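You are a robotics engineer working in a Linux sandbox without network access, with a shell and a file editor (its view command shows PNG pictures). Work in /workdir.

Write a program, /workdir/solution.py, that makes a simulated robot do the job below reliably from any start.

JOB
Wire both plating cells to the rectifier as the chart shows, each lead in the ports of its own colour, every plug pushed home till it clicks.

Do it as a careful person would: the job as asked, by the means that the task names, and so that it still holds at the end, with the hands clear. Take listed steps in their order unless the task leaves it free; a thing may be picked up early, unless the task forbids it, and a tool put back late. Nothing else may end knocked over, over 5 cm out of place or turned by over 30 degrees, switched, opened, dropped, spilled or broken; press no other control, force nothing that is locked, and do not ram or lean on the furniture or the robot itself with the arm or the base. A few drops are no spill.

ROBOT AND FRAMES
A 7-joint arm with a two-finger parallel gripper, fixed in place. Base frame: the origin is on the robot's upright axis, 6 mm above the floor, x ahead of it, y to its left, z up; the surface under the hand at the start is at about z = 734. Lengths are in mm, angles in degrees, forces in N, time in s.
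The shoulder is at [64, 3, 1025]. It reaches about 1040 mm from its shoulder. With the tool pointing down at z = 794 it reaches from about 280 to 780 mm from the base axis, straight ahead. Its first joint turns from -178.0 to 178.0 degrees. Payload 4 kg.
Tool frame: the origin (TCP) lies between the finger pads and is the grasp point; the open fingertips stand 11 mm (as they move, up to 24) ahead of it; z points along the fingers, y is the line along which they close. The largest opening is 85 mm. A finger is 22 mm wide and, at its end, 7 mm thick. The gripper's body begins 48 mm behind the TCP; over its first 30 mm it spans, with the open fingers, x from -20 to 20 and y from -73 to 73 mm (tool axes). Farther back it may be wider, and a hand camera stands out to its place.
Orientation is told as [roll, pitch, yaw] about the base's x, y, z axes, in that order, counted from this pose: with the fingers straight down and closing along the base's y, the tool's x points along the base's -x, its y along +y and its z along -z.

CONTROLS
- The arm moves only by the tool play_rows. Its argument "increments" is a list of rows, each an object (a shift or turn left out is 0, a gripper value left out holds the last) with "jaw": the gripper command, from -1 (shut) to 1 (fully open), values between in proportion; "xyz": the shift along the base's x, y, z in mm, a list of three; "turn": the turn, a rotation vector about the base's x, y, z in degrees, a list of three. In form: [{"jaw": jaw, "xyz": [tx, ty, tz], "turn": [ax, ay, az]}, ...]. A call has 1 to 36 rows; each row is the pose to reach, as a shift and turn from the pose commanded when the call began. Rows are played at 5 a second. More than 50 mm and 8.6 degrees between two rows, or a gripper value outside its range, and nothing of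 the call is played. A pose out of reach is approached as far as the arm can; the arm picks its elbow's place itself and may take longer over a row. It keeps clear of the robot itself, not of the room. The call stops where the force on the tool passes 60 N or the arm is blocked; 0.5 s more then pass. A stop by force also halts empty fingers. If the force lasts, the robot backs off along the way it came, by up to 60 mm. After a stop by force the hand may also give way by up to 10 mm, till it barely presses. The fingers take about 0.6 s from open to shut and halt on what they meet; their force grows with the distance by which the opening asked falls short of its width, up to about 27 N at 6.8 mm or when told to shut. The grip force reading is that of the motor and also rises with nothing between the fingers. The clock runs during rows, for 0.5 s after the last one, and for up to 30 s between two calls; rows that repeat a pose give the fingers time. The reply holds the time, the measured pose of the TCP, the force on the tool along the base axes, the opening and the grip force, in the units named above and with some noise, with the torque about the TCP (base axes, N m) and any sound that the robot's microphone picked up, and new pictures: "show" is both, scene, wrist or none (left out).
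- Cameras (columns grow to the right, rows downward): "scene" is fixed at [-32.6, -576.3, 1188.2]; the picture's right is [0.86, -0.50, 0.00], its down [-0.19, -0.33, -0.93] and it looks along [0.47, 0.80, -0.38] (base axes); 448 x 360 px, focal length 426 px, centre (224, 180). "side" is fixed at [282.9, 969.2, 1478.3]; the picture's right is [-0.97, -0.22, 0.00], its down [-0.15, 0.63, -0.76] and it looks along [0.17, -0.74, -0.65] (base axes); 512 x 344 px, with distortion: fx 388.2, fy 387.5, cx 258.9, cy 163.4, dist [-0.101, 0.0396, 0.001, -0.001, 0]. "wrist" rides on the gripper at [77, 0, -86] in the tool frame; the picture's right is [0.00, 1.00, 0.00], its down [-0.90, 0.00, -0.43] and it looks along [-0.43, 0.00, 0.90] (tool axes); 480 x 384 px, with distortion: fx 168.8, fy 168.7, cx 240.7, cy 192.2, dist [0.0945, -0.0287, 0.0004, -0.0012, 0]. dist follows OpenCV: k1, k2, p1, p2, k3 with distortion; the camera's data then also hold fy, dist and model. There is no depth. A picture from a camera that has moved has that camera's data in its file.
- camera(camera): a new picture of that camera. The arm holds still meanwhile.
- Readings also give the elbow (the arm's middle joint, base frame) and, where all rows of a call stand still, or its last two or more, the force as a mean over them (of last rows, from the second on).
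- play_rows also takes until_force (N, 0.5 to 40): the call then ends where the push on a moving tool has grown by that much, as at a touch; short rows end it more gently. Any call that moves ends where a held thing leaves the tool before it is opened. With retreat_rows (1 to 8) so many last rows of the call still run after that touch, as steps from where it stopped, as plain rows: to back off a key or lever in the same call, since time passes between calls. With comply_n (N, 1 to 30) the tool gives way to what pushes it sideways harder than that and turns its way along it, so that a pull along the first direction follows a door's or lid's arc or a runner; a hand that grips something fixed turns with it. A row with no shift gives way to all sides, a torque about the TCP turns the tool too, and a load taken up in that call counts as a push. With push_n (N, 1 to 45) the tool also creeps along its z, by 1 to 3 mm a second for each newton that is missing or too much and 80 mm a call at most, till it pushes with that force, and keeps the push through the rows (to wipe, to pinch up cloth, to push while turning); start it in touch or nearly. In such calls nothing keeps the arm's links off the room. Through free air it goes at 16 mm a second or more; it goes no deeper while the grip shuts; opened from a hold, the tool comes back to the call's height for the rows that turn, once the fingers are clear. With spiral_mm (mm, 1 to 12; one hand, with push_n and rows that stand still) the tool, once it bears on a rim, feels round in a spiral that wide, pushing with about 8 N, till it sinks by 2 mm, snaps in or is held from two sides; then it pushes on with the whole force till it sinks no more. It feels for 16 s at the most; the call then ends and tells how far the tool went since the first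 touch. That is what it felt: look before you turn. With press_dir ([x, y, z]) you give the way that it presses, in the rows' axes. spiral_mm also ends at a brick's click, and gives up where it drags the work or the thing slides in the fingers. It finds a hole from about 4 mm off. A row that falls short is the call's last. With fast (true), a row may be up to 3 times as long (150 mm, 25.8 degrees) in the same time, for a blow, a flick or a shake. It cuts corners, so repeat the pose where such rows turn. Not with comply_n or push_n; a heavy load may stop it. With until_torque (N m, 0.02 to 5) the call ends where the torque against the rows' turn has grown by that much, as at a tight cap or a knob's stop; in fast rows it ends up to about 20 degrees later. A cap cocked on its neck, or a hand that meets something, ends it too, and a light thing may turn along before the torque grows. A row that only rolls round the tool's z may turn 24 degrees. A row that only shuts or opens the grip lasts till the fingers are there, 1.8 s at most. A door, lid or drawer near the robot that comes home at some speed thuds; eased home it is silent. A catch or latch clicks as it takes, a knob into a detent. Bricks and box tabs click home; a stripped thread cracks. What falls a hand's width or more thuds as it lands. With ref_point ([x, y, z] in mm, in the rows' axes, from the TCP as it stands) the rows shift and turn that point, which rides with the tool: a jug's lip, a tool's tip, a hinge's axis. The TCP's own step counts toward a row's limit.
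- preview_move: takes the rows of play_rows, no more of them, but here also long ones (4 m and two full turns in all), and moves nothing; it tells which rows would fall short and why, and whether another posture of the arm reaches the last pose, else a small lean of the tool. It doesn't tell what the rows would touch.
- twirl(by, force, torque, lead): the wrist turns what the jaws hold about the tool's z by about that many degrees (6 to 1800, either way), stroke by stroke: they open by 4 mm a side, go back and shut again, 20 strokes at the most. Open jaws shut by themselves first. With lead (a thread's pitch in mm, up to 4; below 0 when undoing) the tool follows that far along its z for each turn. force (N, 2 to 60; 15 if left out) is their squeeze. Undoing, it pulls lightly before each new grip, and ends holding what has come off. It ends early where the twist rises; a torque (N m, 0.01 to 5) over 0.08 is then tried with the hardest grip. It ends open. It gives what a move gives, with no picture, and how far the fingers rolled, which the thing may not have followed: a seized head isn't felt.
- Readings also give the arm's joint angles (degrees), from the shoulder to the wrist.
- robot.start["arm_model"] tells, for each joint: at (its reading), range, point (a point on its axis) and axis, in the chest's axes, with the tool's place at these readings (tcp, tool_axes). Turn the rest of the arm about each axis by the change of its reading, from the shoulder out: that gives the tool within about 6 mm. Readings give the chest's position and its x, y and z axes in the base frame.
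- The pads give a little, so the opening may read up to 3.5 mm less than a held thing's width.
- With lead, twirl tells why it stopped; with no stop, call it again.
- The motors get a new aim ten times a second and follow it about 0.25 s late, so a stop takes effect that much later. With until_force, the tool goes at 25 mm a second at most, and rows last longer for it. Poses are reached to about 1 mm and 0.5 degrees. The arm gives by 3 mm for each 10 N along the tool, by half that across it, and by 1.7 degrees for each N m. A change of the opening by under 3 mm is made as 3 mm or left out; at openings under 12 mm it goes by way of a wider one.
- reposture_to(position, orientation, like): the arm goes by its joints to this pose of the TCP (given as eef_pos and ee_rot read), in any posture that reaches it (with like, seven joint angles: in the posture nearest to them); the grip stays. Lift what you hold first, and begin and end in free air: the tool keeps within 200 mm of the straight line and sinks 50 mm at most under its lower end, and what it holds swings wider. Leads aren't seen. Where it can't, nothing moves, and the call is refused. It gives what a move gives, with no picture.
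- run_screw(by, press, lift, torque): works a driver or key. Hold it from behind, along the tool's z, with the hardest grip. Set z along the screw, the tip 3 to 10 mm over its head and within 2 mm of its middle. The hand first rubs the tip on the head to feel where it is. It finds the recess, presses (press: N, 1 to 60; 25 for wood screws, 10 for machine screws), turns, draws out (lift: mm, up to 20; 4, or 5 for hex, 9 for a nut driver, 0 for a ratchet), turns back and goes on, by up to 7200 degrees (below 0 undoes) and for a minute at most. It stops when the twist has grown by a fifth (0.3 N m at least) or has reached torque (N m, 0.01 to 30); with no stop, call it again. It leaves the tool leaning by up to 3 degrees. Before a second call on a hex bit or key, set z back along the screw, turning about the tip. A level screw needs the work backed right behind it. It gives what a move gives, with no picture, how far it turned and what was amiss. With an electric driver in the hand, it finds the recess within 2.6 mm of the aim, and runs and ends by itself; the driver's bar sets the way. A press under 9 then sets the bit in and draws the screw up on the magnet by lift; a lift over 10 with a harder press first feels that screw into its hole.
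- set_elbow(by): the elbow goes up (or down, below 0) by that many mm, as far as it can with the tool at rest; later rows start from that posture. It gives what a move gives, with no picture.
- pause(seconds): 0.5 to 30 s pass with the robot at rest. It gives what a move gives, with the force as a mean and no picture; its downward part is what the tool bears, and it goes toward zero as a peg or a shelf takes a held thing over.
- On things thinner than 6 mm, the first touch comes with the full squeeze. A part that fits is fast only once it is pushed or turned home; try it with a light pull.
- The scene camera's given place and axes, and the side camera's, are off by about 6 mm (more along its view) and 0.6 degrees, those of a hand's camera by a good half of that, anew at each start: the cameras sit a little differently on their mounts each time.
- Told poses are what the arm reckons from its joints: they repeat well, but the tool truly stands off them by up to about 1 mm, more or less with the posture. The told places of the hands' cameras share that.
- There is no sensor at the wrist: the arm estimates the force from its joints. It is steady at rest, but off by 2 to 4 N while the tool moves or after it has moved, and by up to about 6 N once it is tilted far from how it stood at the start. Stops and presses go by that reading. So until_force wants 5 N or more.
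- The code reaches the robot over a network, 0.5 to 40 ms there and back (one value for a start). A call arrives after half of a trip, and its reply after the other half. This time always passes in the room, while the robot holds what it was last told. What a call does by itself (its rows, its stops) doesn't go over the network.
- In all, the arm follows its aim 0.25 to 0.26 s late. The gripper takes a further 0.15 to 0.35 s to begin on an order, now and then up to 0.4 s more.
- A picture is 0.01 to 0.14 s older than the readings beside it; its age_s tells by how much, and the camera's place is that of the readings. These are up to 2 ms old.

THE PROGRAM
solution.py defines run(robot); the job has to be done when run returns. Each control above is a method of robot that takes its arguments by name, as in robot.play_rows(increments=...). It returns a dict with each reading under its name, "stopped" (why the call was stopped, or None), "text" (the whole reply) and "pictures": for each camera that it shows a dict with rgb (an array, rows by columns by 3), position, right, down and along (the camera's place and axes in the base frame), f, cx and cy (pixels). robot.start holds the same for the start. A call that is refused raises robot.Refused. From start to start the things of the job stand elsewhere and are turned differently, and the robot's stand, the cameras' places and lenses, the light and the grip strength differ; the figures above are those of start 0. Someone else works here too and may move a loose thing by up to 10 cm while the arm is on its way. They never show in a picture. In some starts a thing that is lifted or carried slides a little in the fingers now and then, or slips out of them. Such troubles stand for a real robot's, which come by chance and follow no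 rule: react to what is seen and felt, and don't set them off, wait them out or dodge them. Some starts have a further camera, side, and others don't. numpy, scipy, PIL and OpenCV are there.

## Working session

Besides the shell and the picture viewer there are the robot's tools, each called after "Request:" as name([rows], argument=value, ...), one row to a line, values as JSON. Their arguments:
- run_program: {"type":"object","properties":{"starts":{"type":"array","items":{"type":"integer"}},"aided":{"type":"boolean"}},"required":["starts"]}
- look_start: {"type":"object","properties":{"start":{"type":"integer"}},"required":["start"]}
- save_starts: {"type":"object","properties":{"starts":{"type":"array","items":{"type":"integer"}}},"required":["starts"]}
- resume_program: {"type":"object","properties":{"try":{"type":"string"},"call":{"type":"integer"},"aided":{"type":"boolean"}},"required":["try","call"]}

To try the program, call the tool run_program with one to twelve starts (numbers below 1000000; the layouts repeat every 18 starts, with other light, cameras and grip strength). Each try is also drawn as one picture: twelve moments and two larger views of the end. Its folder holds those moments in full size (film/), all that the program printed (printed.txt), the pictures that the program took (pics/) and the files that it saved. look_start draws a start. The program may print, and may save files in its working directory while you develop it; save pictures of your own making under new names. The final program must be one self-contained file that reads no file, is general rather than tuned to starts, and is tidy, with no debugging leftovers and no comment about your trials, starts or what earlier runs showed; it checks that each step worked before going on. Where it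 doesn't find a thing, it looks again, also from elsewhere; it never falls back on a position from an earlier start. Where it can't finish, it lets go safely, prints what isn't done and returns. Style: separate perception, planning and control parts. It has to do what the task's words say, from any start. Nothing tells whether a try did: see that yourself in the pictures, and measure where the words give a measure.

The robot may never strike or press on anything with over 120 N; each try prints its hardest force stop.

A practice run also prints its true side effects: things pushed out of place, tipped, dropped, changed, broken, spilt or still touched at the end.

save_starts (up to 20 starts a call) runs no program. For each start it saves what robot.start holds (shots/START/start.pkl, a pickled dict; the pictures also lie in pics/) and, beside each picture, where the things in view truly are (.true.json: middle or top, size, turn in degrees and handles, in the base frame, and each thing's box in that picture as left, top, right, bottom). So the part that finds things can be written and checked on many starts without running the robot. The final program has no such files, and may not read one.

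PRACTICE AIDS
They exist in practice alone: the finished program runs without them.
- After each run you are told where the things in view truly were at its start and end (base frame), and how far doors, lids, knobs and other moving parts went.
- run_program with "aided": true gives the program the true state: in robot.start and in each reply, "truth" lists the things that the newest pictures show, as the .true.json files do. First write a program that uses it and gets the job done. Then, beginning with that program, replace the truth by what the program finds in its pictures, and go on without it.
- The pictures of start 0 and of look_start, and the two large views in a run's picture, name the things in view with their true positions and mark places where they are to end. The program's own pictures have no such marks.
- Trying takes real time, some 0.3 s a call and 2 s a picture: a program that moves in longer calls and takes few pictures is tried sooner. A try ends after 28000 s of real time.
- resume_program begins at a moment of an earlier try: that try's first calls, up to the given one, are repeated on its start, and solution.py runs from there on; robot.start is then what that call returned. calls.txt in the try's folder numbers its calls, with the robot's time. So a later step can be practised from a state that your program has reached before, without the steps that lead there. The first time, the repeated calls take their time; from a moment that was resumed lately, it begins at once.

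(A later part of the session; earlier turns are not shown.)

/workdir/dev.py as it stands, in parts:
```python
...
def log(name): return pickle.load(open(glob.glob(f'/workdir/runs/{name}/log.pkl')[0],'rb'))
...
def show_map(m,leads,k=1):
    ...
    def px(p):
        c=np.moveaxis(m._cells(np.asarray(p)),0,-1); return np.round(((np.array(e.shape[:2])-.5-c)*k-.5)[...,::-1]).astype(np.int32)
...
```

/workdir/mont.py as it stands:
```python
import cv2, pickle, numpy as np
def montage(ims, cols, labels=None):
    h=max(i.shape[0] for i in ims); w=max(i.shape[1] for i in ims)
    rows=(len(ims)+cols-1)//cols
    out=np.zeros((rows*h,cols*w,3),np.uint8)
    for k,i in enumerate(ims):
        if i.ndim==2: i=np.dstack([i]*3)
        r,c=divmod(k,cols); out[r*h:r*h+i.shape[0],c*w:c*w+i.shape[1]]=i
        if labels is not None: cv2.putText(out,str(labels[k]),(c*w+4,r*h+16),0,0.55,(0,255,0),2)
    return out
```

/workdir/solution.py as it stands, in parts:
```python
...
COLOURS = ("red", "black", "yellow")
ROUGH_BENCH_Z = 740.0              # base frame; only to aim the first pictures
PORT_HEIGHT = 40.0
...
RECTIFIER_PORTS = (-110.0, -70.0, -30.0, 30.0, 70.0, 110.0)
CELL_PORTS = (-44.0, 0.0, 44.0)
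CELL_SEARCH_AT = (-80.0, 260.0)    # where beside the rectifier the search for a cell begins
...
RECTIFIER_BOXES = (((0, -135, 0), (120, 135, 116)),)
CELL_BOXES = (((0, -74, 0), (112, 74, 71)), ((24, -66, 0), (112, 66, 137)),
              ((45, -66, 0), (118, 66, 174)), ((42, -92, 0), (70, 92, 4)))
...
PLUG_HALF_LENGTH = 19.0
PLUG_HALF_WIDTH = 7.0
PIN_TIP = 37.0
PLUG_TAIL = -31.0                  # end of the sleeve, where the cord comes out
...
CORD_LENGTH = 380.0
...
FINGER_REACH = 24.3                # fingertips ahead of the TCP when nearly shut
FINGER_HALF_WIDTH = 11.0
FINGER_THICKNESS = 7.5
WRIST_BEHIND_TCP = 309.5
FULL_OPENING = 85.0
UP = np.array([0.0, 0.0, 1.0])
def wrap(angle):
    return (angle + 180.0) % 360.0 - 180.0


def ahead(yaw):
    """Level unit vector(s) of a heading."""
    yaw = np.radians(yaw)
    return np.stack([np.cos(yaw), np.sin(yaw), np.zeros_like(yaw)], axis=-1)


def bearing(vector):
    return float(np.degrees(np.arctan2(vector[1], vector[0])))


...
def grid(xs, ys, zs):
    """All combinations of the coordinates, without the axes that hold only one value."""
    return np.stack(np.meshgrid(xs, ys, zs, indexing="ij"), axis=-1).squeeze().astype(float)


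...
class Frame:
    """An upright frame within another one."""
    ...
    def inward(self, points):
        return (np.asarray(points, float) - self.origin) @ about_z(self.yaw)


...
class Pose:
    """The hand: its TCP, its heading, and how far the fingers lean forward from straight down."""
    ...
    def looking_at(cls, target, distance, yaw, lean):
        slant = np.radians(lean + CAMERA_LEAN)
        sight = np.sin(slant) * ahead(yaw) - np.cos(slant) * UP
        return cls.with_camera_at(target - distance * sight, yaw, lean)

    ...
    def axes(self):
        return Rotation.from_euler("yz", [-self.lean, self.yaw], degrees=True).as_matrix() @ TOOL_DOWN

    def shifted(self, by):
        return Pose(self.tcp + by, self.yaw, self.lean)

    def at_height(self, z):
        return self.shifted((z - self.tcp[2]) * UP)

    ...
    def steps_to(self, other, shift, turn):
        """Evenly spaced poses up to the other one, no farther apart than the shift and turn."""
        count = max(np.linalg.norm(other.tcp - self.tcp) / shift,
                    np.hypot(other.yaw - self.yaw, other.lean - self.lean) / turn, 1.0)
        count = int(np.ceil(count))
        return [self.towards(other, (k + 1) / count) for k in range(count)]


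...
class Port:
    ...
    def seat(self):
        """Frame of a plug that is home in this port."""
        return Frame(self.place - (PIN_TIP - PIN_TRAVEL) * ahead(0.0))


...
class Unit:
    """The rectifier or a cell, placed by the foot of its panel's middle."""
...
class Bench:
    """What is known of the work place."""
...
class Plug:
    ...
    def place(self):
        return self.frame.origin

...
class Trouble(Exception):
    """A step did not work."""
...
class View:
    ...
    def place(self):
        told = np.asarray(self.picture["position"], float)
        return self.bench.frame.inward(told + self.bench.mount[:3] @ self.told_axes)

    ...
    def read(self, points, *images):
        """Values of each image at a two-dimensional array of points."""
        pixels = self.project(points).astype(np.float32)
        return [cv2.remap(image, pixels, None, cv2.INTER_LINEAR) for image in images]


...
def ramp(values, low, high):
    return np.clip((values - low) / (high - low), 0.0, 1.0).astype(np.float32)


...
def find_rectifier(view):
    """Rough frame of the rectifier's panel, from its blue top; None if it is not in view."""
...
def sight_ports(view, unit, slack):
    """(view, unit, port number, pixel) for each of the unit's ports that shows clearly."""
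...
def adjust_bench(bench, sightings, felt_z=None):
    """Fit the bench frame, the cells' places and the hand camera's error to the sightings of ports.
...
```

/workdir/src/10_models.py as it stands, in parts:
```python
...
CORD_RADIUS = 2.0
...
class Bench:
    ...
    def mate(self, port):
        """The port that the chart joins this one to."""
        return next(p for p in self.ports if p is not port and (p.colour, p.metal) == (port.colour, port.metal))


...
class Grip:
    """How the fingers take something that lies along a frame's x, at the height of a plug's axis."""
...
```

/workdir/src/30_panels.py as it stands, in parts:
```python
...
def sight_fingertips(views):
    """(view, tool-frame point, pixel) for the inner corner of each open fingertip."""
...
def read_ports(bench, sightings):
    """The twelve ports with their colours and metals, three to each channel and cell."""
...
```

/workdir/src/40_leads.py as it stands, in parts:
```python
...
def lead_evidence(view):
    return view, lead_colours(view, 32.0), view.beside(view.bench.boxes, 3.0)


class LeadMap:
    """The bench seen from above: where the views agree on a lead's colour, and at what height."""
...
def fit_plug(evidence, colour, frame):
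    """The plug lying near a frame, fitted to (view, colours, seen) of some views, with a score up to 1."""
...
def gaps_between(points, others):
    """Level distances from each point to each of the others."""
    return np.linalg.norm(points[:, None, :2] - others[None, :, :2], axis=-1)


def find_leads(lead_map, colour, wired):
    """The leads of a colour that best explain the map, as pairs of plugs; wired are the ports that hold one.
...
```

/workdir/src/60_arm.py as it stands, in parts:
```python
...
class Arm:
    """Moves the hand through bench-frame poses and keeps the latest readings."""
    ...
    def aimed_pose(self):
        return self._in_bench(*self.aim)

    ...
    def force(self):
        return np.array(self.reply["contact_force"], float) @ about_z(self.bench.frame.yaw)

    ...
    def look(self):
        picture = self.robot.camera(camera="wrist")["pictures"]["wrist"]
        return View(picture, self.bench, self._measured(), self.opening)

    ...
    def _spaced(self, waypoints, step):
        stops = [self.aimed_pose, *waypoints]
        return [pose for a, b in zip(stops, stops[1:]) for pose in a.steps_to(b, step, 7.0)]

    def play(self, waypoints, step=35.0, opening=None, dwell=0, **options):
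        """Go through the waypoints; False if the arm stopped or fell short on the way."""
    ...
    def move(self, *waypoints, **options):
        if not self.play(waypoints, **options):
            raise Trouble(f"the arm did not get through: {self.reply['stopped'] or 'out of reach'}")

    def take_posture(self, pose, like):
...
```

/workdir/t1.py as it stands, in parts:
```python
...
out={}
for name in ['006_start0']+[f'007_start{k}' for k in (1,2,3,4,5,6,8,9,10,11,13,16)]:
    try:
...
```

```bash
cd /workdir && cat > src/50_planning.py <<'E'


# ======================================================================================
# Planning
# ======================================================================================

CARRY_HEIGHT = 62.0                # of a held plug's axis: above the plugs that are home
LOOK_HEIGHT = 60.0                 # above a grip, for the last look
STAND_OFF = 12.0                   # of the pin before its port
GRIPS = (*[Grip(lean, along, 1.2, 24.0) for along in (-4.0, -9.0) for lean in (20.0, 12.0, 28.0, 36.0)],
         Grip(10.0, -3.0, 5.0, 24.0), Grip(10.0, -9.0, 5.0, 24.0))       # the best first


# ---- Room for the hand ---------------------------------------------------------------

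def hand_points(opening):
    """Tool-frame points that fill the hand's outline."""
    gap = opening / 2
    parts = (((-11, gap + 8, -12), (11, FINGER_REACH)), ((-15, gap + 18, -22), (15, -12)),
             ((-20, gap + 33, -35), (20, -20)), ((-20, 60, -55), (20, -35)), ((-20, 70, -103), (20, -55)),
             ((-38, 38, -220), (38, -85)), ((-57, 20, -122), (-35, -85)), ((40, 22, -125), (98, -80)),
             ((0, 46, -165), (80, -145)))
    boxes = [((x0, -half, z0), (x1, half, z1)) for (x0, half, z0), (x1, z1) in parts]
    return np.vstack([grid(*[np.linspace(a, b, int((b - a) / 14) + 2) for a, b in zip(*box)]).reshape(-1, 3)
                      for box in boxes])


def distance_to_boxes(points, boxes):
    low, high = np.swapaxes(boxes, 0, 1)
    outside = np.maximum(np.maximum(low - points[:, None], points[:, None] - high), 0.0)
    return float(np.sqrt((outside ** 2).sum(axis=-1).min()))


class Room:
    """Where the hand can go: the arm's reach, and the fixed things in the way."""

    HAND = hand_points(24.0)

    def __init__(self, bench, shoulder):
        self.bench, self.shoulder = bench, shoulder
        size = np.array([PLUG_HALF_LENGTH - PLUG_TAIL, PLUG_HALF_WIDTH, PLUG_HALF_WIDTH])
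        self.boxes = bench.boxes + [((port.place - size) * [1, 1, 0], port.place + size * [0, 1, 1])
                                    for port in bench.ports if port.wired]

    def reaches(self, pose):
        wrist = pose.tcp - WRIST_BEHIND_TCP * pose.axes[:, 2] - self.shoulder
        return 275.0 < np.linalg.norm(wrist) < 700.0 and abs(pose.yaw - bearing(wrist)) < 115.0

    def clearance(self, pose, held=np.zeros((0, 3))):
        return distance_to_boxes(pose.tcp + np.vstack([self.HAND, held]) @ pose.axes.T, self.boxes)

    def clearance_along(self, waypoints, held=np.zeros((0, 3))):
        return min(self.clearance(pose, held) for a, b in zip(waypoints, waypoints[1:])
                   for pose in a.steps_to(b, 15.0, 10.0))

    def admits(self, pose):
        """Whether the hand can come down to this pose from above."""
        return self.reaches(pose) and self.reaches(pose.shifted(LOOK_HEIGHT * UP)) and self.clearance(pose) > 4.0

    def viewpoint(self, target, distance, yaw, lean):
        """A pose within reach that looks at the target, as near to the given heading and lean as may be."""
        changes = sorted(itertools.product(range(-60, 61, 10), range(-24, 37, 3)), key=lambda c: abs(c[0]) + 2 * abs(c[1]))
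        poses = (Pose.looking_at(np.asarray(target, float), distance, yaw + turn, lean + tilt) for turn, tilt in changes)
        return next((pose for pose in poses if self.reaches(pose) and self.clearance(pose) > 15.0), None)

    def way_over(self, start, end):
        """Waypoints for the empty hand, high enough to pass over everything."""
        for height in range(85, 260, 25):
            way = [pose.at_height(max(pose.tcp[2], height)) for pose in (start, end)]
            if self.clearance_along(way) >= 15.0:
                break
        return [*way, end]

    def way_round(self, start, end, held):
        """Waypoints for carrying a plug low over the bench, round the cells."""
        def in_lane(pose, x):
            return pose.shifted(min(x - pose.tcp[0], 0.0) * ahead(0.0))

        def cost(way):
            length = sum(np.linalg.norm(a.tcp - b.tcp) for a, b in zip(way, way[1:]))
            short = sum(not self.reaches(pose) for a, b in zip(way, way[1:]) for pose in a.steps_to(b, 40.0, 20.0))
            return length - 100.0 * min(self.clearance_along(way, held), 10.0) + 500.0 * short

        ways = [[start, end]] + [[start, in_lane(start, x), in_lane(end, x), end] for x in (-110.0, -150.0, -190.0)]
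        return min(ways, key=cost)[1:]


# ---- Taking hold ---------------------------------------------------------------------

def lead_outline(plug):
    """Points on the top of a plug, and of its half of the cord."""
    body = plug.frame.outward(grid(np.arange(-15.0, 16.0, 5.0), [-5.0, 5.0], [PLUG_HALF_WIDTH]).reshape(-1, 3))
    ends = plug.frame.outward(grid([-20.0, 20.0, 25.0, 29.0], [0.0], [CORD_RADIUS]))
    return np.vstack([body, ends, plug.cord[:len(plug.cord) // 2 + 1] + CORD_RADIUS * UP])


def intrusion(grip, frame, things):
    """How deep the points reach into the space that the fingers need for a grip; 0 if they keep clear."""
    x, y, z = frame.inward(things).T
    lean = np.radians(grip.lean)
    heel = grip.along - FINGER_HALF_WIDTH / np.cos(lean)
    sole = grip.above_bench + np.clip(x - heel - 4.0, 0.0, 22.0) * np.tan(lean)
    depth = np.minimum(FINGER_HALF_WIDTH + 5.0 - np.abs(x - grip.along),
                       grip.opening / 2 + FINGER_THICKNESS + 4.0 - np.abs(y))
    on_top = (np.abs(y) < PLUG_HALF_WIDTH) | (z + frame.origin[2] > sole)
    return float(depth[on_top].max(initial=0.0))


def free_grip(plug, plugs, room):
    """The best grip that takes the plug and nothing else, or None."""
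    things = np.vstack([plug.cord[12:] + CORD_RADIUS * UP, *[lead_outline(p) for p in plugs if p is not plug]])
    return next((grip for grip in GRIPS if plug.score > 0.45 and intrusion(grip, plug.frame, things) < 1.5
                 and room.admits(grip.pose(plug.frame))), None)


# ---- What to do next -----------------------------------------------------------------

@dataclass
class PlugIn:
    """Take a plug and push it into a port."""
    plug: Plug
    port: Port
    grip: Grip


@dataclass
class Tug:
    """Pinch a cord and draw its plug to where it can be taken."""
    plug: Plug
    pinch: Pose
    end: Pose


def cord_turning(cord):
    """How far a cord turns to the left from end to end."""
    headings = np.unwrap([bearing(piece) for piece in np.diff(cord, axis=0)], period=360.0)
    return headings[-1] - headings[0]


def wired_loop(ports):
    """About where a cord will lie between two ports."""
    a, b = (port.seat.outward([PLUG_TAIL, 0.0, 0.0]) for port in ports)
    t = np.linspace(0.0, 1.0, 40)[:, None]
    for bulge in range(40, 400, 10):
        curve = a + t * t * (3 - 2 * t) * (b - a) - 3 * t * (1 - t) * bulge * ahead(0.0)
        if np.linalg.norm(np.diff(curve, axis=0), axis=1).sum() > 0.95 * CORD_LENGTH:
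            break
    return curve


def allot_ports(leads, bench):
    """For each loose lead, a port for each plug: on its own side, and without a twist in the cord."""
    allotted = []
    for colour in COLOURS:
        loose = [lead for lead in leads if lead[0].colour == colour and not (lead[0].port or lead[1].port)]
        circuits = [sorted((port, bench.mate(port)), key=lambda p: p.place[1]) for port in bench.ports
                    if (port.colour, port.unit) == (colour, "cell") and not (port.wired or bench.mate(port).wired)]
        matchings = [list(zip(a, b)) for a in itertools.permutations(loose) for b in itertools.permutations(circuits)]
        for lead, ports in min(matchings, key=lambda pairs: sum(
                sum(plug.place[1] - port.place[1] for plug, port in zip(*pair)) ** 2 for pair in pairs)):
            turning = cord_turning(lead[0].cord) + lead[0].frame.yaw - lead[1].frame.yaw
            allotted.append(dict(zip(lead if turning < 0 else lead[::-1], ports)))
    return allotted


def first_plug_cost(plug, ports, plugs, room):
    """How awkward it is to begin a lead with this plug: hard to take, or led across its partner."""
    outward = np.sign(ports[plug].place[1] - ports[plug.partner].place[1])
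    crossing = ramp(outward * (plug.partner.place[1] - ports[plug].place[1]), -120.0, 40.0)
    grip = free_grip(plug, plugs, room)
    return 2.0 * crossing + (0.05 * GRIPS.index(grip) if grip else 3.0)


def hindrance(first, later, room):
    """How awkward it is to wire one lead before another: the other lies in its way, or will lie under it."""
    in_way = sum(free_grip(plug, [*first, *later], room) is None and free_grip(plug, first, room) is not None
                 for plug in first)
    gaps = gaps_between(np.array([plug.place for plug in later]), wired_loop(first.values())).min(axis=1)
    return 2.0 * in_way + np.exp(-(gaps / 35.0) ** 2).sum()


def next_target(leads, room):
    """The plug and port to go on with: the other end of a lead that is begun, else the handiest lead."""
    plugs = [plug for lead in leads for plug in lead]
    for plug in plugs:
        if plug.partner.port and not plug.port and not room.bench.mate(plug.partner.port).wired:
            return plug, room.bench.mate(plug.partner.port)
    allotted = allot_ports(leads, room.bench)
    if not allotted:
        raise Trouble("no lead was found for the empty ports")
    starts = [min(((first_plug_cost(p, ports, plugs, room), p) for p in ports), key=lambda s: s[0]) for ports in allotted]
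    pairs = {(i, j): hindrance(allotted[i], allotted[j], room) for i, j in itertools.permutations(range(len(allotted)), 2)}
    best = min(itertools.permutations(range(len(allotted))),
               key=lambda order: starts[order[0]][0] + sum(map(pairs.get, itertools.combinations(order, 2))))[0]
    return starts[best][1], allotted[best][starts[best][1]]


def plan_tug(plug, plugs, room):
    """A pinch on the plug's cord and a pull that brings the plug into the open, pointing at the panels."""
    others = np.vstack([lead_outline(p) for p in plugs if p is not plug and p is not plug.partner]
                       or [np.full((1, 3), 1e4)])
    options = []
    for index in range(2, len(plug.cord) // 2, 2):
        frame = Frame(np.array([*plug.cord[index, :2], PLUG_HALF_WIDTH]), bearing(plug.cord[index - 2] - plug.cord[index + 2]))
        things = np.vstack([others, lead_outline(plug.partner)[:-8], plug.cord[index + 8:] + CORD_RADIUS * UP])
        pinches = [(Grip(lean, 0.0, 0.3, 16.0), Frame(frame.origin, wrap(frame.yaw + flip)))
                   for lean in (0.0, 10.0, 25.0) for flip in sorted((0.0, 180.0), key=lambda f: abs(wrap(frame.yaw + f)))]
        pinch = next((grip.pose(at) for grip, at in pinches
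                      if intrusion(grip, at, things) < 1.0 and room.admits(grip.pose(at))), None)
        if pinch:
            options += pulls(plug, index, pinch, things, room)
        if len({id(option[1].pinch) for option in options}) >= 3:
            break
    for _, tug in sorted(options, key=lambda option: option[0]):
        if room.admits(tug.end) and room.clearance_along([tug.pinch, tug.end]) > 4.0:
            return tug
    raise Trouble(f"a {plug.colour} plug lies where it cannot be taken")


def pulls(plug, index, pinch, things, room):
    """(cost, tug) for the pulls from a pinch; near the plug the cord is stiff enough to turn it too."""
    free_length, back = index * CORD_STEP, ahead(bearing(plug.cord[index] - plug.place))
    turn = np.clip(-plug.frame.yaw, -100.0, 100.0) if free_length <= 50.0 else 0.0
    options = []
    for distance, heading in itertools.product((50.0, 80.0, 110.0, 150.0), np.arange(0.0, 360.0, 15.0)):
        end = Pose(pinch.tcp + distance * ahead(heading), pinch.yaw + turn, pinch.lean)
        lands = Frame(end.tcp, turn).outward(plug.place - pinch.tcp)
        if plug.partner.port and np.linalg.norm(end.tcp - plug.partner.tail) > 0.85 * CORD_LENGTH - free_length:
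            continue
        crowded = ramp(gaps_between(lands[None], things).min(), 50.0, 15.0)
        cornered = ramp(distance_to_boxes(lands[None], room.boxes), 75.0, 20.0)
        remote = ramp(-lands[0], 270.0, 360.0) + ramp(abs(lands[1]), 380.0, 560.0)
        pushed = (1.0 - ahead(heading) @ back) * (0.4 + free_length / 40.0)
        options.append((2.0 * crowded + 3.0 * (cornered + remote) + pushed + (distance + free_length) / 200.0,
                        Tug(plug, pinch, end)))
    return options


def plan_step(leads, room):
    plugs = [plug for lead in leads for plug in lead]
    plug, port = next_target(leads, room)
    grip = free_grip(plug, plugs, room)
    return PlugIn(plug, port, grip) if grip else plan_tug(plug, plugs, room)
E
python - <<'E'
s=open('/workdir/src/60_arm.py').read()
s=s.replace('''        return [pose for a, b in zip(stops, stops[1:]) for pose in a.steps_to(b, step, 7.0)]
''','''        legs = [(a, b) for a, b in zip(stops, stops[1:]) if not np.allclose([*a.tcp, a.yaw, a.lean], [*b.tcp, b.yaw, b.lean], atol=0.05)]
        return [pose for a, b in legs for pose in a.steps_to(b, step, 7.0)] or [stops[-1]]
''')
open('/workdir/src/60_arm.py','w').write(s)
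E
cat > src/65_hand.py <<'E'


class Hand:
    """Takes plugs and cords, carries them, pushes plugs home and lets go."""

    OPEN = 24.0
    TOUCH, PROBE, PUSH = 8.0, 11.0, 40.0
    INSIDE = 3.5                   # a pin that is so deep is in its hole

    def __init__(self, arm):
        self.arm = arm
        self.pin = None            # tool-frame place of the held plug's pin tip
        self.level = None          # the lean at which that plug lies level

    @property
    def room(self):
        return Room(self.arm.bench, self.arm.shoulder)

    def travel(self, pose, opening=OPEN):
        self.arm.move(*self.room.way_over(self.arm.aimed_pose, pose), step=48.0, opening=opening)

    def _set_opening(self, opening):
        self.arm.play([self.arm.aimed_pose], opening=opening, dwell=3)

    def _come_down(self, pose):
        """Lower the hand to a pose, stopping at a touch; how far it stayed above it."""
        self.arm.move(pose.shifted(22.0 * UP), step=20.0)
        if not self.arm.play([pose], step=4.0, until_force=self.TOUCH):
            self.arm.play([pose.at_height(self.arm.pose.tcp[2] + 0.5)])
        return self.arm.pose.tcp[2] - pose.tcp[2]

    def _check_hold(self):
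        if abs(self.arm.opening - 2 * PLUG_HALF_WIDTH) > 2.0:
            raise Trouble(f"the fingers stand {self.arm.opening:.1f} mm apart, which is not a plug's width")

    def take(self, plug, grip):
        if self._come_down(grip.pose(plug.frame)) > 3.0:
            raise Trouble(f"the fingers came down on something beside the {plug.colour} plug")
        self._set_opening(0.0)
        self._check_hold()
        pose = self.arm.pose
        self.pin = (plug.frame.outward([PIN_TIP, 0.0, 0.0]) - pose.tcp) @ pose.axes * [1, 0, 1]
        self.level = pose.lean

    def _with_pin_at(self, port, depth):
        pose = Pose(port.place + depth * ahead(0.0), 0.0, self.level)
        return pose.shifted(-pose.axes @ self.pin)

    def _pin_from(self, port):
        pose = self.arm.pose
        return pose.tcp + pose.axes @ self.pin - port.place

    def carry_to(self, port):
        start, end = self.arm.aimed_pose, self._with_pin_at(port, -STAND_OFF)
        over = end.shifted((CARRY_HEIGHT - PORT_HEIGHT) * UP)
        lifted = start.at_height(over.tcp[2])
        drawn_back = start.shifted(4.0 * UP - 20.0 * ahead(start.yaw))
        self.arm.move(lifted, *self.room.way_round(lifted, over, self.pin[None]), end, step=22.0)
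        self._check_hold()

    def _line_up(self, port):
        """Take out what the arm fell short by; small moves are made more exactly than long ones."""
        self.arm.move(self._with_pin_at(port, -5.0), step=4.0)
        self.arm.move(self.arm.aimed_pose.shifted(-self._pin_from(port) * [0, 1, 1]))

    def _advance(self, distance, force):
        self.arm.play([self.arm.aimed_pose.shifted(distance * ahead(0.0))], step=1.5, until_force=force)

    def _clicked(self):
        return any("snap" in sound or "click" in sound for sound in self.arm.sounds)

    def find_hole(self, port):
        self.arm.sounds.clear()
        self._line_up(port)
        self._advance(15.0, self.PROBE)
        print("probe", self._pin_from(port), self.arm.force)
        if self._pin_from(port)[0] < self.INSIDE:
            self.arm.play([self._with_pin_at(port, -2.0)], step=3.0)
            self.arm.play([self.arm.aimed_pose], dwell=3, push_n=10.0, spiral_mm=6.0,
                          press_dir=ahead(self.arm.bench.frame.yaw).tolist())
            print("spiral", self._pin_from(port), self.arm.force)
        if self._pin_from(port)[0] < self.INSIDE and not self._clicked():
            raise Trouble(f"the pin did not find the {port}")

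    def _push(self, port):
        """Push in short steps until the click, or until the plug goes no farther."""
        for _ in range(12):
            left = PIN_TIP - PLUG_HALF_LENGTH - self._pin_from(port)[0]
            if self._clicked() or left < -3.0 or -self.arm.force[0] > self.PUSH:
                break
            self._advance(max(left, 0.0) + 3.0, self.PUSH)
            print("push", self._pin_from(port), self.arm.force, self.arm.sounds)
        self._relax()

    def _relax(self):
        aimed = self.arm.aimed_pose
        self.arm.play([Pose(self.arm.pose.tcp, aimed.yaw, aimed.lean).shifted(-1.0 * ahead(0.0))], step=3.0)

    def push_home(self, port):
        self._push(port)
        if not self._clicked():
            self._set_opening(self.OPEN)
            behind = Grip(self.level, PLUG_TAIL - 3.0, 0.0, self.OPEN).pose(port.seat).shifted(-8.0 * ahead(0.0))
            self.arm.move(behind, step=8.0)
            self._set_opening(0.0)
            self.pin = (port.place + (PIN_TIP - PLUG_HALF_LENGTH - 11.0) * ahead(0.0) - behind.tcp) @ behind.axes
            self._push(port)
        if not self._clicked():
            self.pin = None
            raise Trouble(f"the plug did not click in the {port}")
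        self.pin = None

    def tug(self, pinch, end):
        if self._come_down(pinch) > 3.0:
            raise Trouble("the fingers came down on something beside the cord")
        self._set_opening(0.0)
        if not 1.0 < self.arm.opening < 10.0:
            raise Trouble("the fingers missed the cord")
        raised = [pose.shifted(12.0 * UP) for pose in (pinch, end)]
        self.arm.move(*raised, end.shifted(4.0 * UP), step=5.0, until_force=12.0)

    def let_go(self):
        """Lay down a plug that is still held, open the fingers and lift the hand clear."""
        if self.pin is not None:
            pose = self.arm.aimed_pose
            back = pose.shifted(-60.0 * ahead(0.0)) if pose.tcp[0] > -200.0 else pose
            self.arm.play([back, back.at_height(PLUG_HALF_WIDTH + 2.0 - (back.axes @ self.pin)[2])],
                          step=5.0, until_force=15.0)
            self.pin = None
        self._set_opening(self.OPEN)
        pose = self.arm.aimed_pose
        self.arm.play([pose.at_height(max(pose.tcp[2], 95.0))], step=20.0)
E
cat > src/70_job.py <<'E'


# ======================================================================================
# The job
# ======================================================================================

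class Job:
    MOST_STEPS = 40
    WORK_HEADING = 22.0            # the bench is looked for here first
    PANEL_VIEWS = ((260, 0, 22), (250, 35, 15), (240, -35, 25), (205, 0, 25))      # distance, heading, lean

    def __init__(self, robot):
        self.bench = Bench(Frame(ROUGH_BENCH_Z * UP))
        self.arm = Arm(robot, self.bench)
        self.hand = Hand(self.arm)

    def _over_shoulder(self, heading, distance, height, lean):
        return Pose(self.arm.shoulder * [1, 1, 0] + distance * ahead(heading) + height * UP, heading, lean)

    def take_work_posture(self):
        """Flip the wrist, so that the hand can turn far to both sides."""
        heading = self.WORK_HEADING
        like = [heading - 40, 40, -80, 90, -130, -80, -40]
        for distance, height, lean in ((390, 340, 10), (470, 300, 35), (480, 260, 45), (420, 260, 35)):
            pose = self._over_shoulder(heading, distance, height, lean)
            if self.arm.take_posture(pose, like) or self.arm.play([pose]) and self.arm.take_posture(pose, like):
                return

    def find_station(self):
        for turn in (0, -25, 25, -55, 55):
            self.arm.move(self._over_shoulder(self.WORK_HEADING + turn, 470, 340, 25), opening=FULL_OPENING)
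            found = find_rectifier(self.arm.look())
            if found:
                self.bench.frame = Frame(self.bench.frame.outward(found.origin), self.bench.frame.yaw + found.yaw)
                feet = [np.array([*CELL_SEARCH_AT, 0.0]) * [1, side, 1] for side in (1, -1)]
                self.bench.units = [Unit(np.zeros(3), RECTIFIER_PORTS, RECTIFIER_BOXES),
                                    *[Unit(foot, CELL_PORTS, CELL_BOXES) for foot in feet]]
                return
        raise Trouble("the rectifier was not found")

    def measure_ports(self):
        views, sightings = [], []
        for unit in self.bench.units:
            for distance, heading, lean in self.PANEL_VIEWS:
                pose = self.hand.room.viewpoint(unit.foot + PORT_HEIGHT * UP, distance, heading, lean)
                if pose:
                    self.hand.travel(pose, FULL_OPENING)
                    views.append(self.arm.look())
                    known = any(sighting[1] is unit for sighting in sightings)
                    sightings += sight_ports(views[-1], unit, 10 if known else 40)
                if sightings:
                    adjust_bench(self.bench, sightings)
        sightings = [each for view in views for unit in self.bench.units for each in sight_ports(view, unit, 0)]
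        if len(sightings) < 30 or adjust_bench(self.bench, sightings, sight_fingertips(views)) > 1.0:
            raise Trouble("the ports could not be measured")
        self.bench.ports = read_ports(self.bench, sightings)
        print("bench", len(sightings), self.bench.frame, self.bench.mount)

    def survey(self):
        spots = [(-70, -380), (-70, -125), (-70, 125), (-70, 380), (-230, 380), (-230, 125), (-230, -125), (-230, -380)]
        first = min(range(len(spots)), key=lambda k: np.linalg.norm(spots[k] - self.arm.pose.tcp[:2]))
        views = []
        for x, y in spots[first:] + spots[:first]:
            pose = self.hand.room.viewpoint([x, y, 0.0], 325.0, 0.0, 0.0)
            if pose:
                self.hand.travel(pose)
                views.append(self.arm.look())
        lead_map = LeadMap(views)
        return [lead for colour in COLOURS for lead in find_leads(
            lead_map, colour, [port for port in self.bench.ports if port.wired and port.colour == colour])]

    def plug_in(self, step):
        self.hand.travel(step.grip.pose(step.plug.frame).shifted(LOOK_HEIGHT * UP))
        plug = fit_plug([lead_evidence(self.arm.look())], step.plug.colour, step.plug.frame)
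        print("close", round(plug.score, 2), step.plug.frame.inward(plug.place), round(plug.frame.yaw - step.plug.frame.yaw))
        if plug.score < 0.35 or np.linalg.norm(plug.place - step.plug.place) > 6.0:
            raise Trouble(f"the {plug.colour} plug is no longer where it was seen")
        self.hand.take(plug, step.grip)
        self.hand.carry_to(step.port)
        self.arm.look()
        self.hand.find_hole(step.port)
        self.hand.push_home(step.port)
        step.port.wired = True

    def wire(self):
        for _ in range(self.MOST_STEPS):
            try:
                leads = self.survey()
                if all(port.wired for port in self.bench.ports):
                    return
                step = plan_step(leads, self.hand.room)
                if isinstance(step, Tug):
                    self.hand.travel(step.pinch.shifted(LOOK_HEIGHT * UP), 16.0)
                    self.hand.tug(step.pinch, step.end)
                else:
                    self.plug_in(step)
            except Trouble as trouble:
                print(f"Trying again: {trouble}.")
            self.hand.let_go()


def run(robot):
    job = Job(robot)
    try:
        job.take_work_posture()
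        job.find_station()
        job.measure_ports()
        job.wire()
    except Trouble as trouble:
        print(f"Stopped: {trouble}.")
    empty = [str(port) for port in job.bench.ports if not port.wired]
    print("Not wired: " + ", ".join(empty) if empty else "All twelve plugs are home.")
E
cat > exp/harness.py <<'E'


# ---- development harness (not part of the final program) ----
import pickle as _pk, time as _tm, builtins as _bi, copy as _cp, traceback as _tb
class _Rec:
    def __init__(s, robot):
        s._r=robot; s.start=robot.start; s.Refused=robot.Refused; s.log=[('start',{},robot.start)]; s.f=open('trace.txt','w'); s.notes=[]
    def __getattr__(s, name):
        def call(**kw):
            try: rep=getattr(s._r,name)(**kw)
            except s.Refused as e:
                s.log.append((name,kw,('refused',str(e)))); print(len(s.log)-1,name,'REFUSED',e,file=s.f); raise
            s.log.append((name,kw,rep))
            if 'eef_pos' in rep:
                extra={k:v for k,v in rep.items() if k not in('t','eef_pos','ee_rot','contact_force','ft_torque','width','grasp_force','joint angles','elbow','chest position','chest axes','pictures','text','truth','arm_model','stopped','mean force') and not k.startswith(('joints allow','stopped in'))}
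                print(len(s.log)-1,rep['t'],{k:v for k,v in kw.items() if k not in('increments','press_dir','position','orientation','like')} or '',rep['eef_pos'],rep['ee_rot'],'F',rep['contact_force'],'w',rep['width'],rep['grasp_force'],'q',[round(x) for x in rep['joint angles']],(rep['stopped'] or '')[:70],extra or '',file=s.f,flush=True)
            else: print(len(s.log)-1,name,file=s.f,flush=True)
            return rep
        return call
_run=run; _plan=plan_step; _R=[]
def plan_step(leads,room,*a):
    r=_R[0]; step=None
    try: step=_plan(leads,room,*a)
    finally:
        r.notes.append((len(r.log),_plain(room.bench),[[(p.colour,p.frame.origin,p.frame.yaw,p.score,room.bench.ports.index(p.port) if p.port else None,p.cord) for p in l] for l in leads]))
        print('leads',' '.join('%s[%s]'%(l[0].colour[0],' '.join('W%d'%p.place[1] if p.port else '%d,%d,%d:%.1f'%(*p.place[:2],p.frame.yaw,p.score) for p in l)) for l in leads))
    print('STEP',len(r.notes)-1,type(step).__name__,step.plug.colour,step.plug.place[:2].round(),round(step.plug.frame.yaw),*([step.port.place[1].round(),step.grip] if isinstance(step,PlugIn) else [v for k,v in vars(step).items() if k!='plug']))
    return step
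def _plain(b): return (b.frame.origin,b.frame.yaw,b.mount,[u.foot for u in b.units],[(p.place,p.colour,p.metal,p.unit,p.wired) for p in b.ports])
def run(robot):
    global print
    np.set_printoptions(precision=1,suppress=True,linewidth=170)
    r=_Rec(robot); _R.append(r); t0=_tm.time(); Job.MOST_STEPS=_MOST
    def print(*a,**k):
        if 'file' in k: return _bi.print(*a,**k)
        _bi.print('##',*a,file=r.f,flush=True)
        if str(a[0])[:1].isupper() and not str(a[0])[:2].isupper(): _bi.print(len(r.log),*a)
    try: _run(r)
    except Exception: _bi.print(_tb.format_exc()[-700:])
    finally:
        _pk.dump(r.log,open('log.pkl','wb')); _pk.dump(r.notes,open('notes.pkl','wb')); _bi.print('steps',len(r.notes),'real',round(_tm.time()-t0),'cpu',round(_tm.process_time()))
E
cat > mk.sh <<'E'
#!/bin/sh
cd /workdir; cat src/*.py exp/harness.py > solution.py; echo "_MOST=${1:-22}" >> solution.py; python -m py_compile solution.py
E
chmod +x mk.sh; ./mk.sh 18
cat > t2.py <<'E'
from dev import *
import os
ims=[]
for name in ['006_start0']+[f'007_start{k}' for k in (1,2,3,10,13,16)]:
    bench,V=known(name)
    S=[s for v in V[1:13] for u in bench.units for s in sight_ports(v,u,0)]
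    bench.ports=read_ports(bench,S); 
    m=LeadMap(V[13:20]); leads=[l for c in COLOURS for l in find_leads(m,c,[])]; t=time.time()
    room=Room(bench,bench.frame.inward([61,0,1025])); plugs=[p for l in leads for p in l]
    st=plan_step(leads,room); print(name,type(st).__name__,st.plug.colour,st.plug.place,round(time.time()-t,1),[GRIPS.index(g) if g else None for g in [free_grip(p,plugs,room) for p in plugs]])
    im=show_map(m,leads); px=show_map.px
    for p in plugs:
        if not free_grip(p,plugs,room):
            t=time.time(); g=plan_tug(p,plugs,room); print('   ',p.colour,p.place,g.pinch,g.end,round(time.time()-t,1)); cv2.arrowedLine(im,px(g.pinch.tcp),px(g.end.tcp),(255,0,255),2)
    cv2.circle(im,px(st.plug.place),12,(255,0,0),2)
    print('   ',[(lambda p:p and (round(p.yaw),round(p.lean)))(room.viewpoint([x,y,0],325,0,0)) for x in (-70,-230) for y in (-380,-125,125,380)])
    ims.append(im)
cv2.imwrite('v/a.png',montage(ims,3))
E
python t2.py
```

```text
006_start0 PlugIn yellow [-154.32  201.7     7.  ] 0.1 [0, 0, 0, 0, 0, None, None, None, 0, 0, 0, 0]
    black [ -82.3  -124.21    7.  ] Pose(tcp=array([-121.05, -145.17,   26.97]), yaw=28.04065868086218, lean=25.0) Pose(tcp=array([-164.35, -120.17,   26.97]), yaw=np.float64(1.0741731240811703), lean=25.0) 0.0
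    black [-277.92  287.24    7.  ] Pose(tcp=array([-351.68,  274.69,   24.6 ]), yaw=10.121289086920285, lean=0.0) Pose(tcp=array([-351.68,  354.69,   24.6 ]), yaw=np.float64(1.0000000000001705), lean=0.0) 0.0
    black [-266.67  201.16    7.  ] Pose(tcp=array([-341.41,  193.94,   24.6 ]), yaw=12.370693847745144, lean=0.0) Pose(tcp=array([-341.41,  113.94,   24.6 ]), yaw=np.float64(23.10740235263944), lean=0.0) 0.0
    [(0, 0), (0, 0), (0, 0), (10, 15), (0, 0), (0, 0), (0, 0), (0, 6)]
007_start1 PlugIn yellow [-66.77 -61.33   7.  ] 0.1 [0, 0, 0, 0, 0, 0, 8, 0, 0, 0, 0, 0]
    [(0, 0), (0, 0), (0, 0), (0, 12), (0, 0), (0, 0), (0, 0), (0, 0)]
007_start2 PlugIn yellow [-146.98 -106.09    7.  ] 0.1 [0, 0, 0, 0, 0, 0, 0, 0, 0, 0, 0, 0]
    [(0, 0), (0, 0), (0, 0), (0, 12), (0, 0), (0, 0), (0, 0), (0, 0)]
007_start3 PlugIn yellow [-136.29  199.      7.  ] 0.1 [0, 0, 0, 0, 1, 1, 8, 8, 0, 0, 0, 0]
    [(0, 0), (0, 0), (0, 0), (0, 3), (0, 0), (0, 0), (0, 0), (0, 0)]
007_start10 PlugIn black [-193.01 -231.75    7.  ] 0.1 [8, 0, 0, 0, 0, 0, 0, 0, 8, 0, 0, 0]
    [(0, 0), (0, 0), (0, 0), (0, 15), (0, 0), (0, 0), (0, 0), (0, 0)]
007_start13 PlugIn black [-139.03 -163.37    7.  ] 0.1 [0, 8, 0, 0, 0, 0, 0, None, 0, 0, 0, 0]
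    black [-36.47 367.38   7.  ] Pose(tcp=array([-126.27,  341.85,   24.6 ]), yaw=16.297495700868012, lean=0.0) Pose(tcp=array([-236.27,  341.85,   24.6 ]), yaw=16.297495700868012, lean=0.0) 0.0
    [(0, 0), (0, 0), (0, 0), (0, 3), (0, 0), (0, 0), (0, 0), (0, 0)]
007_start16 PlugIn black [-162.18 -191.67    7.  ] 0.1 [8, 8, 0, 0, 0, 0, 4, 0, 0, 0, 0, None]
    yellow [-58.14 139.72   7.  ] Pose(tcp=array([-97.63, 137.99,  26.14]), yaw=3.334849395088156, lean=10.0) Pose(tcp=array([-132.99,  102.63,   26.14]), yaw=np.float64(0.35429107294658024), lean=10.0) 0.0
    [(0, 0), (0, 0), (0, 0), (0, 6), (0, 0), (0, 0), (0, 0), (0, 0)]
```

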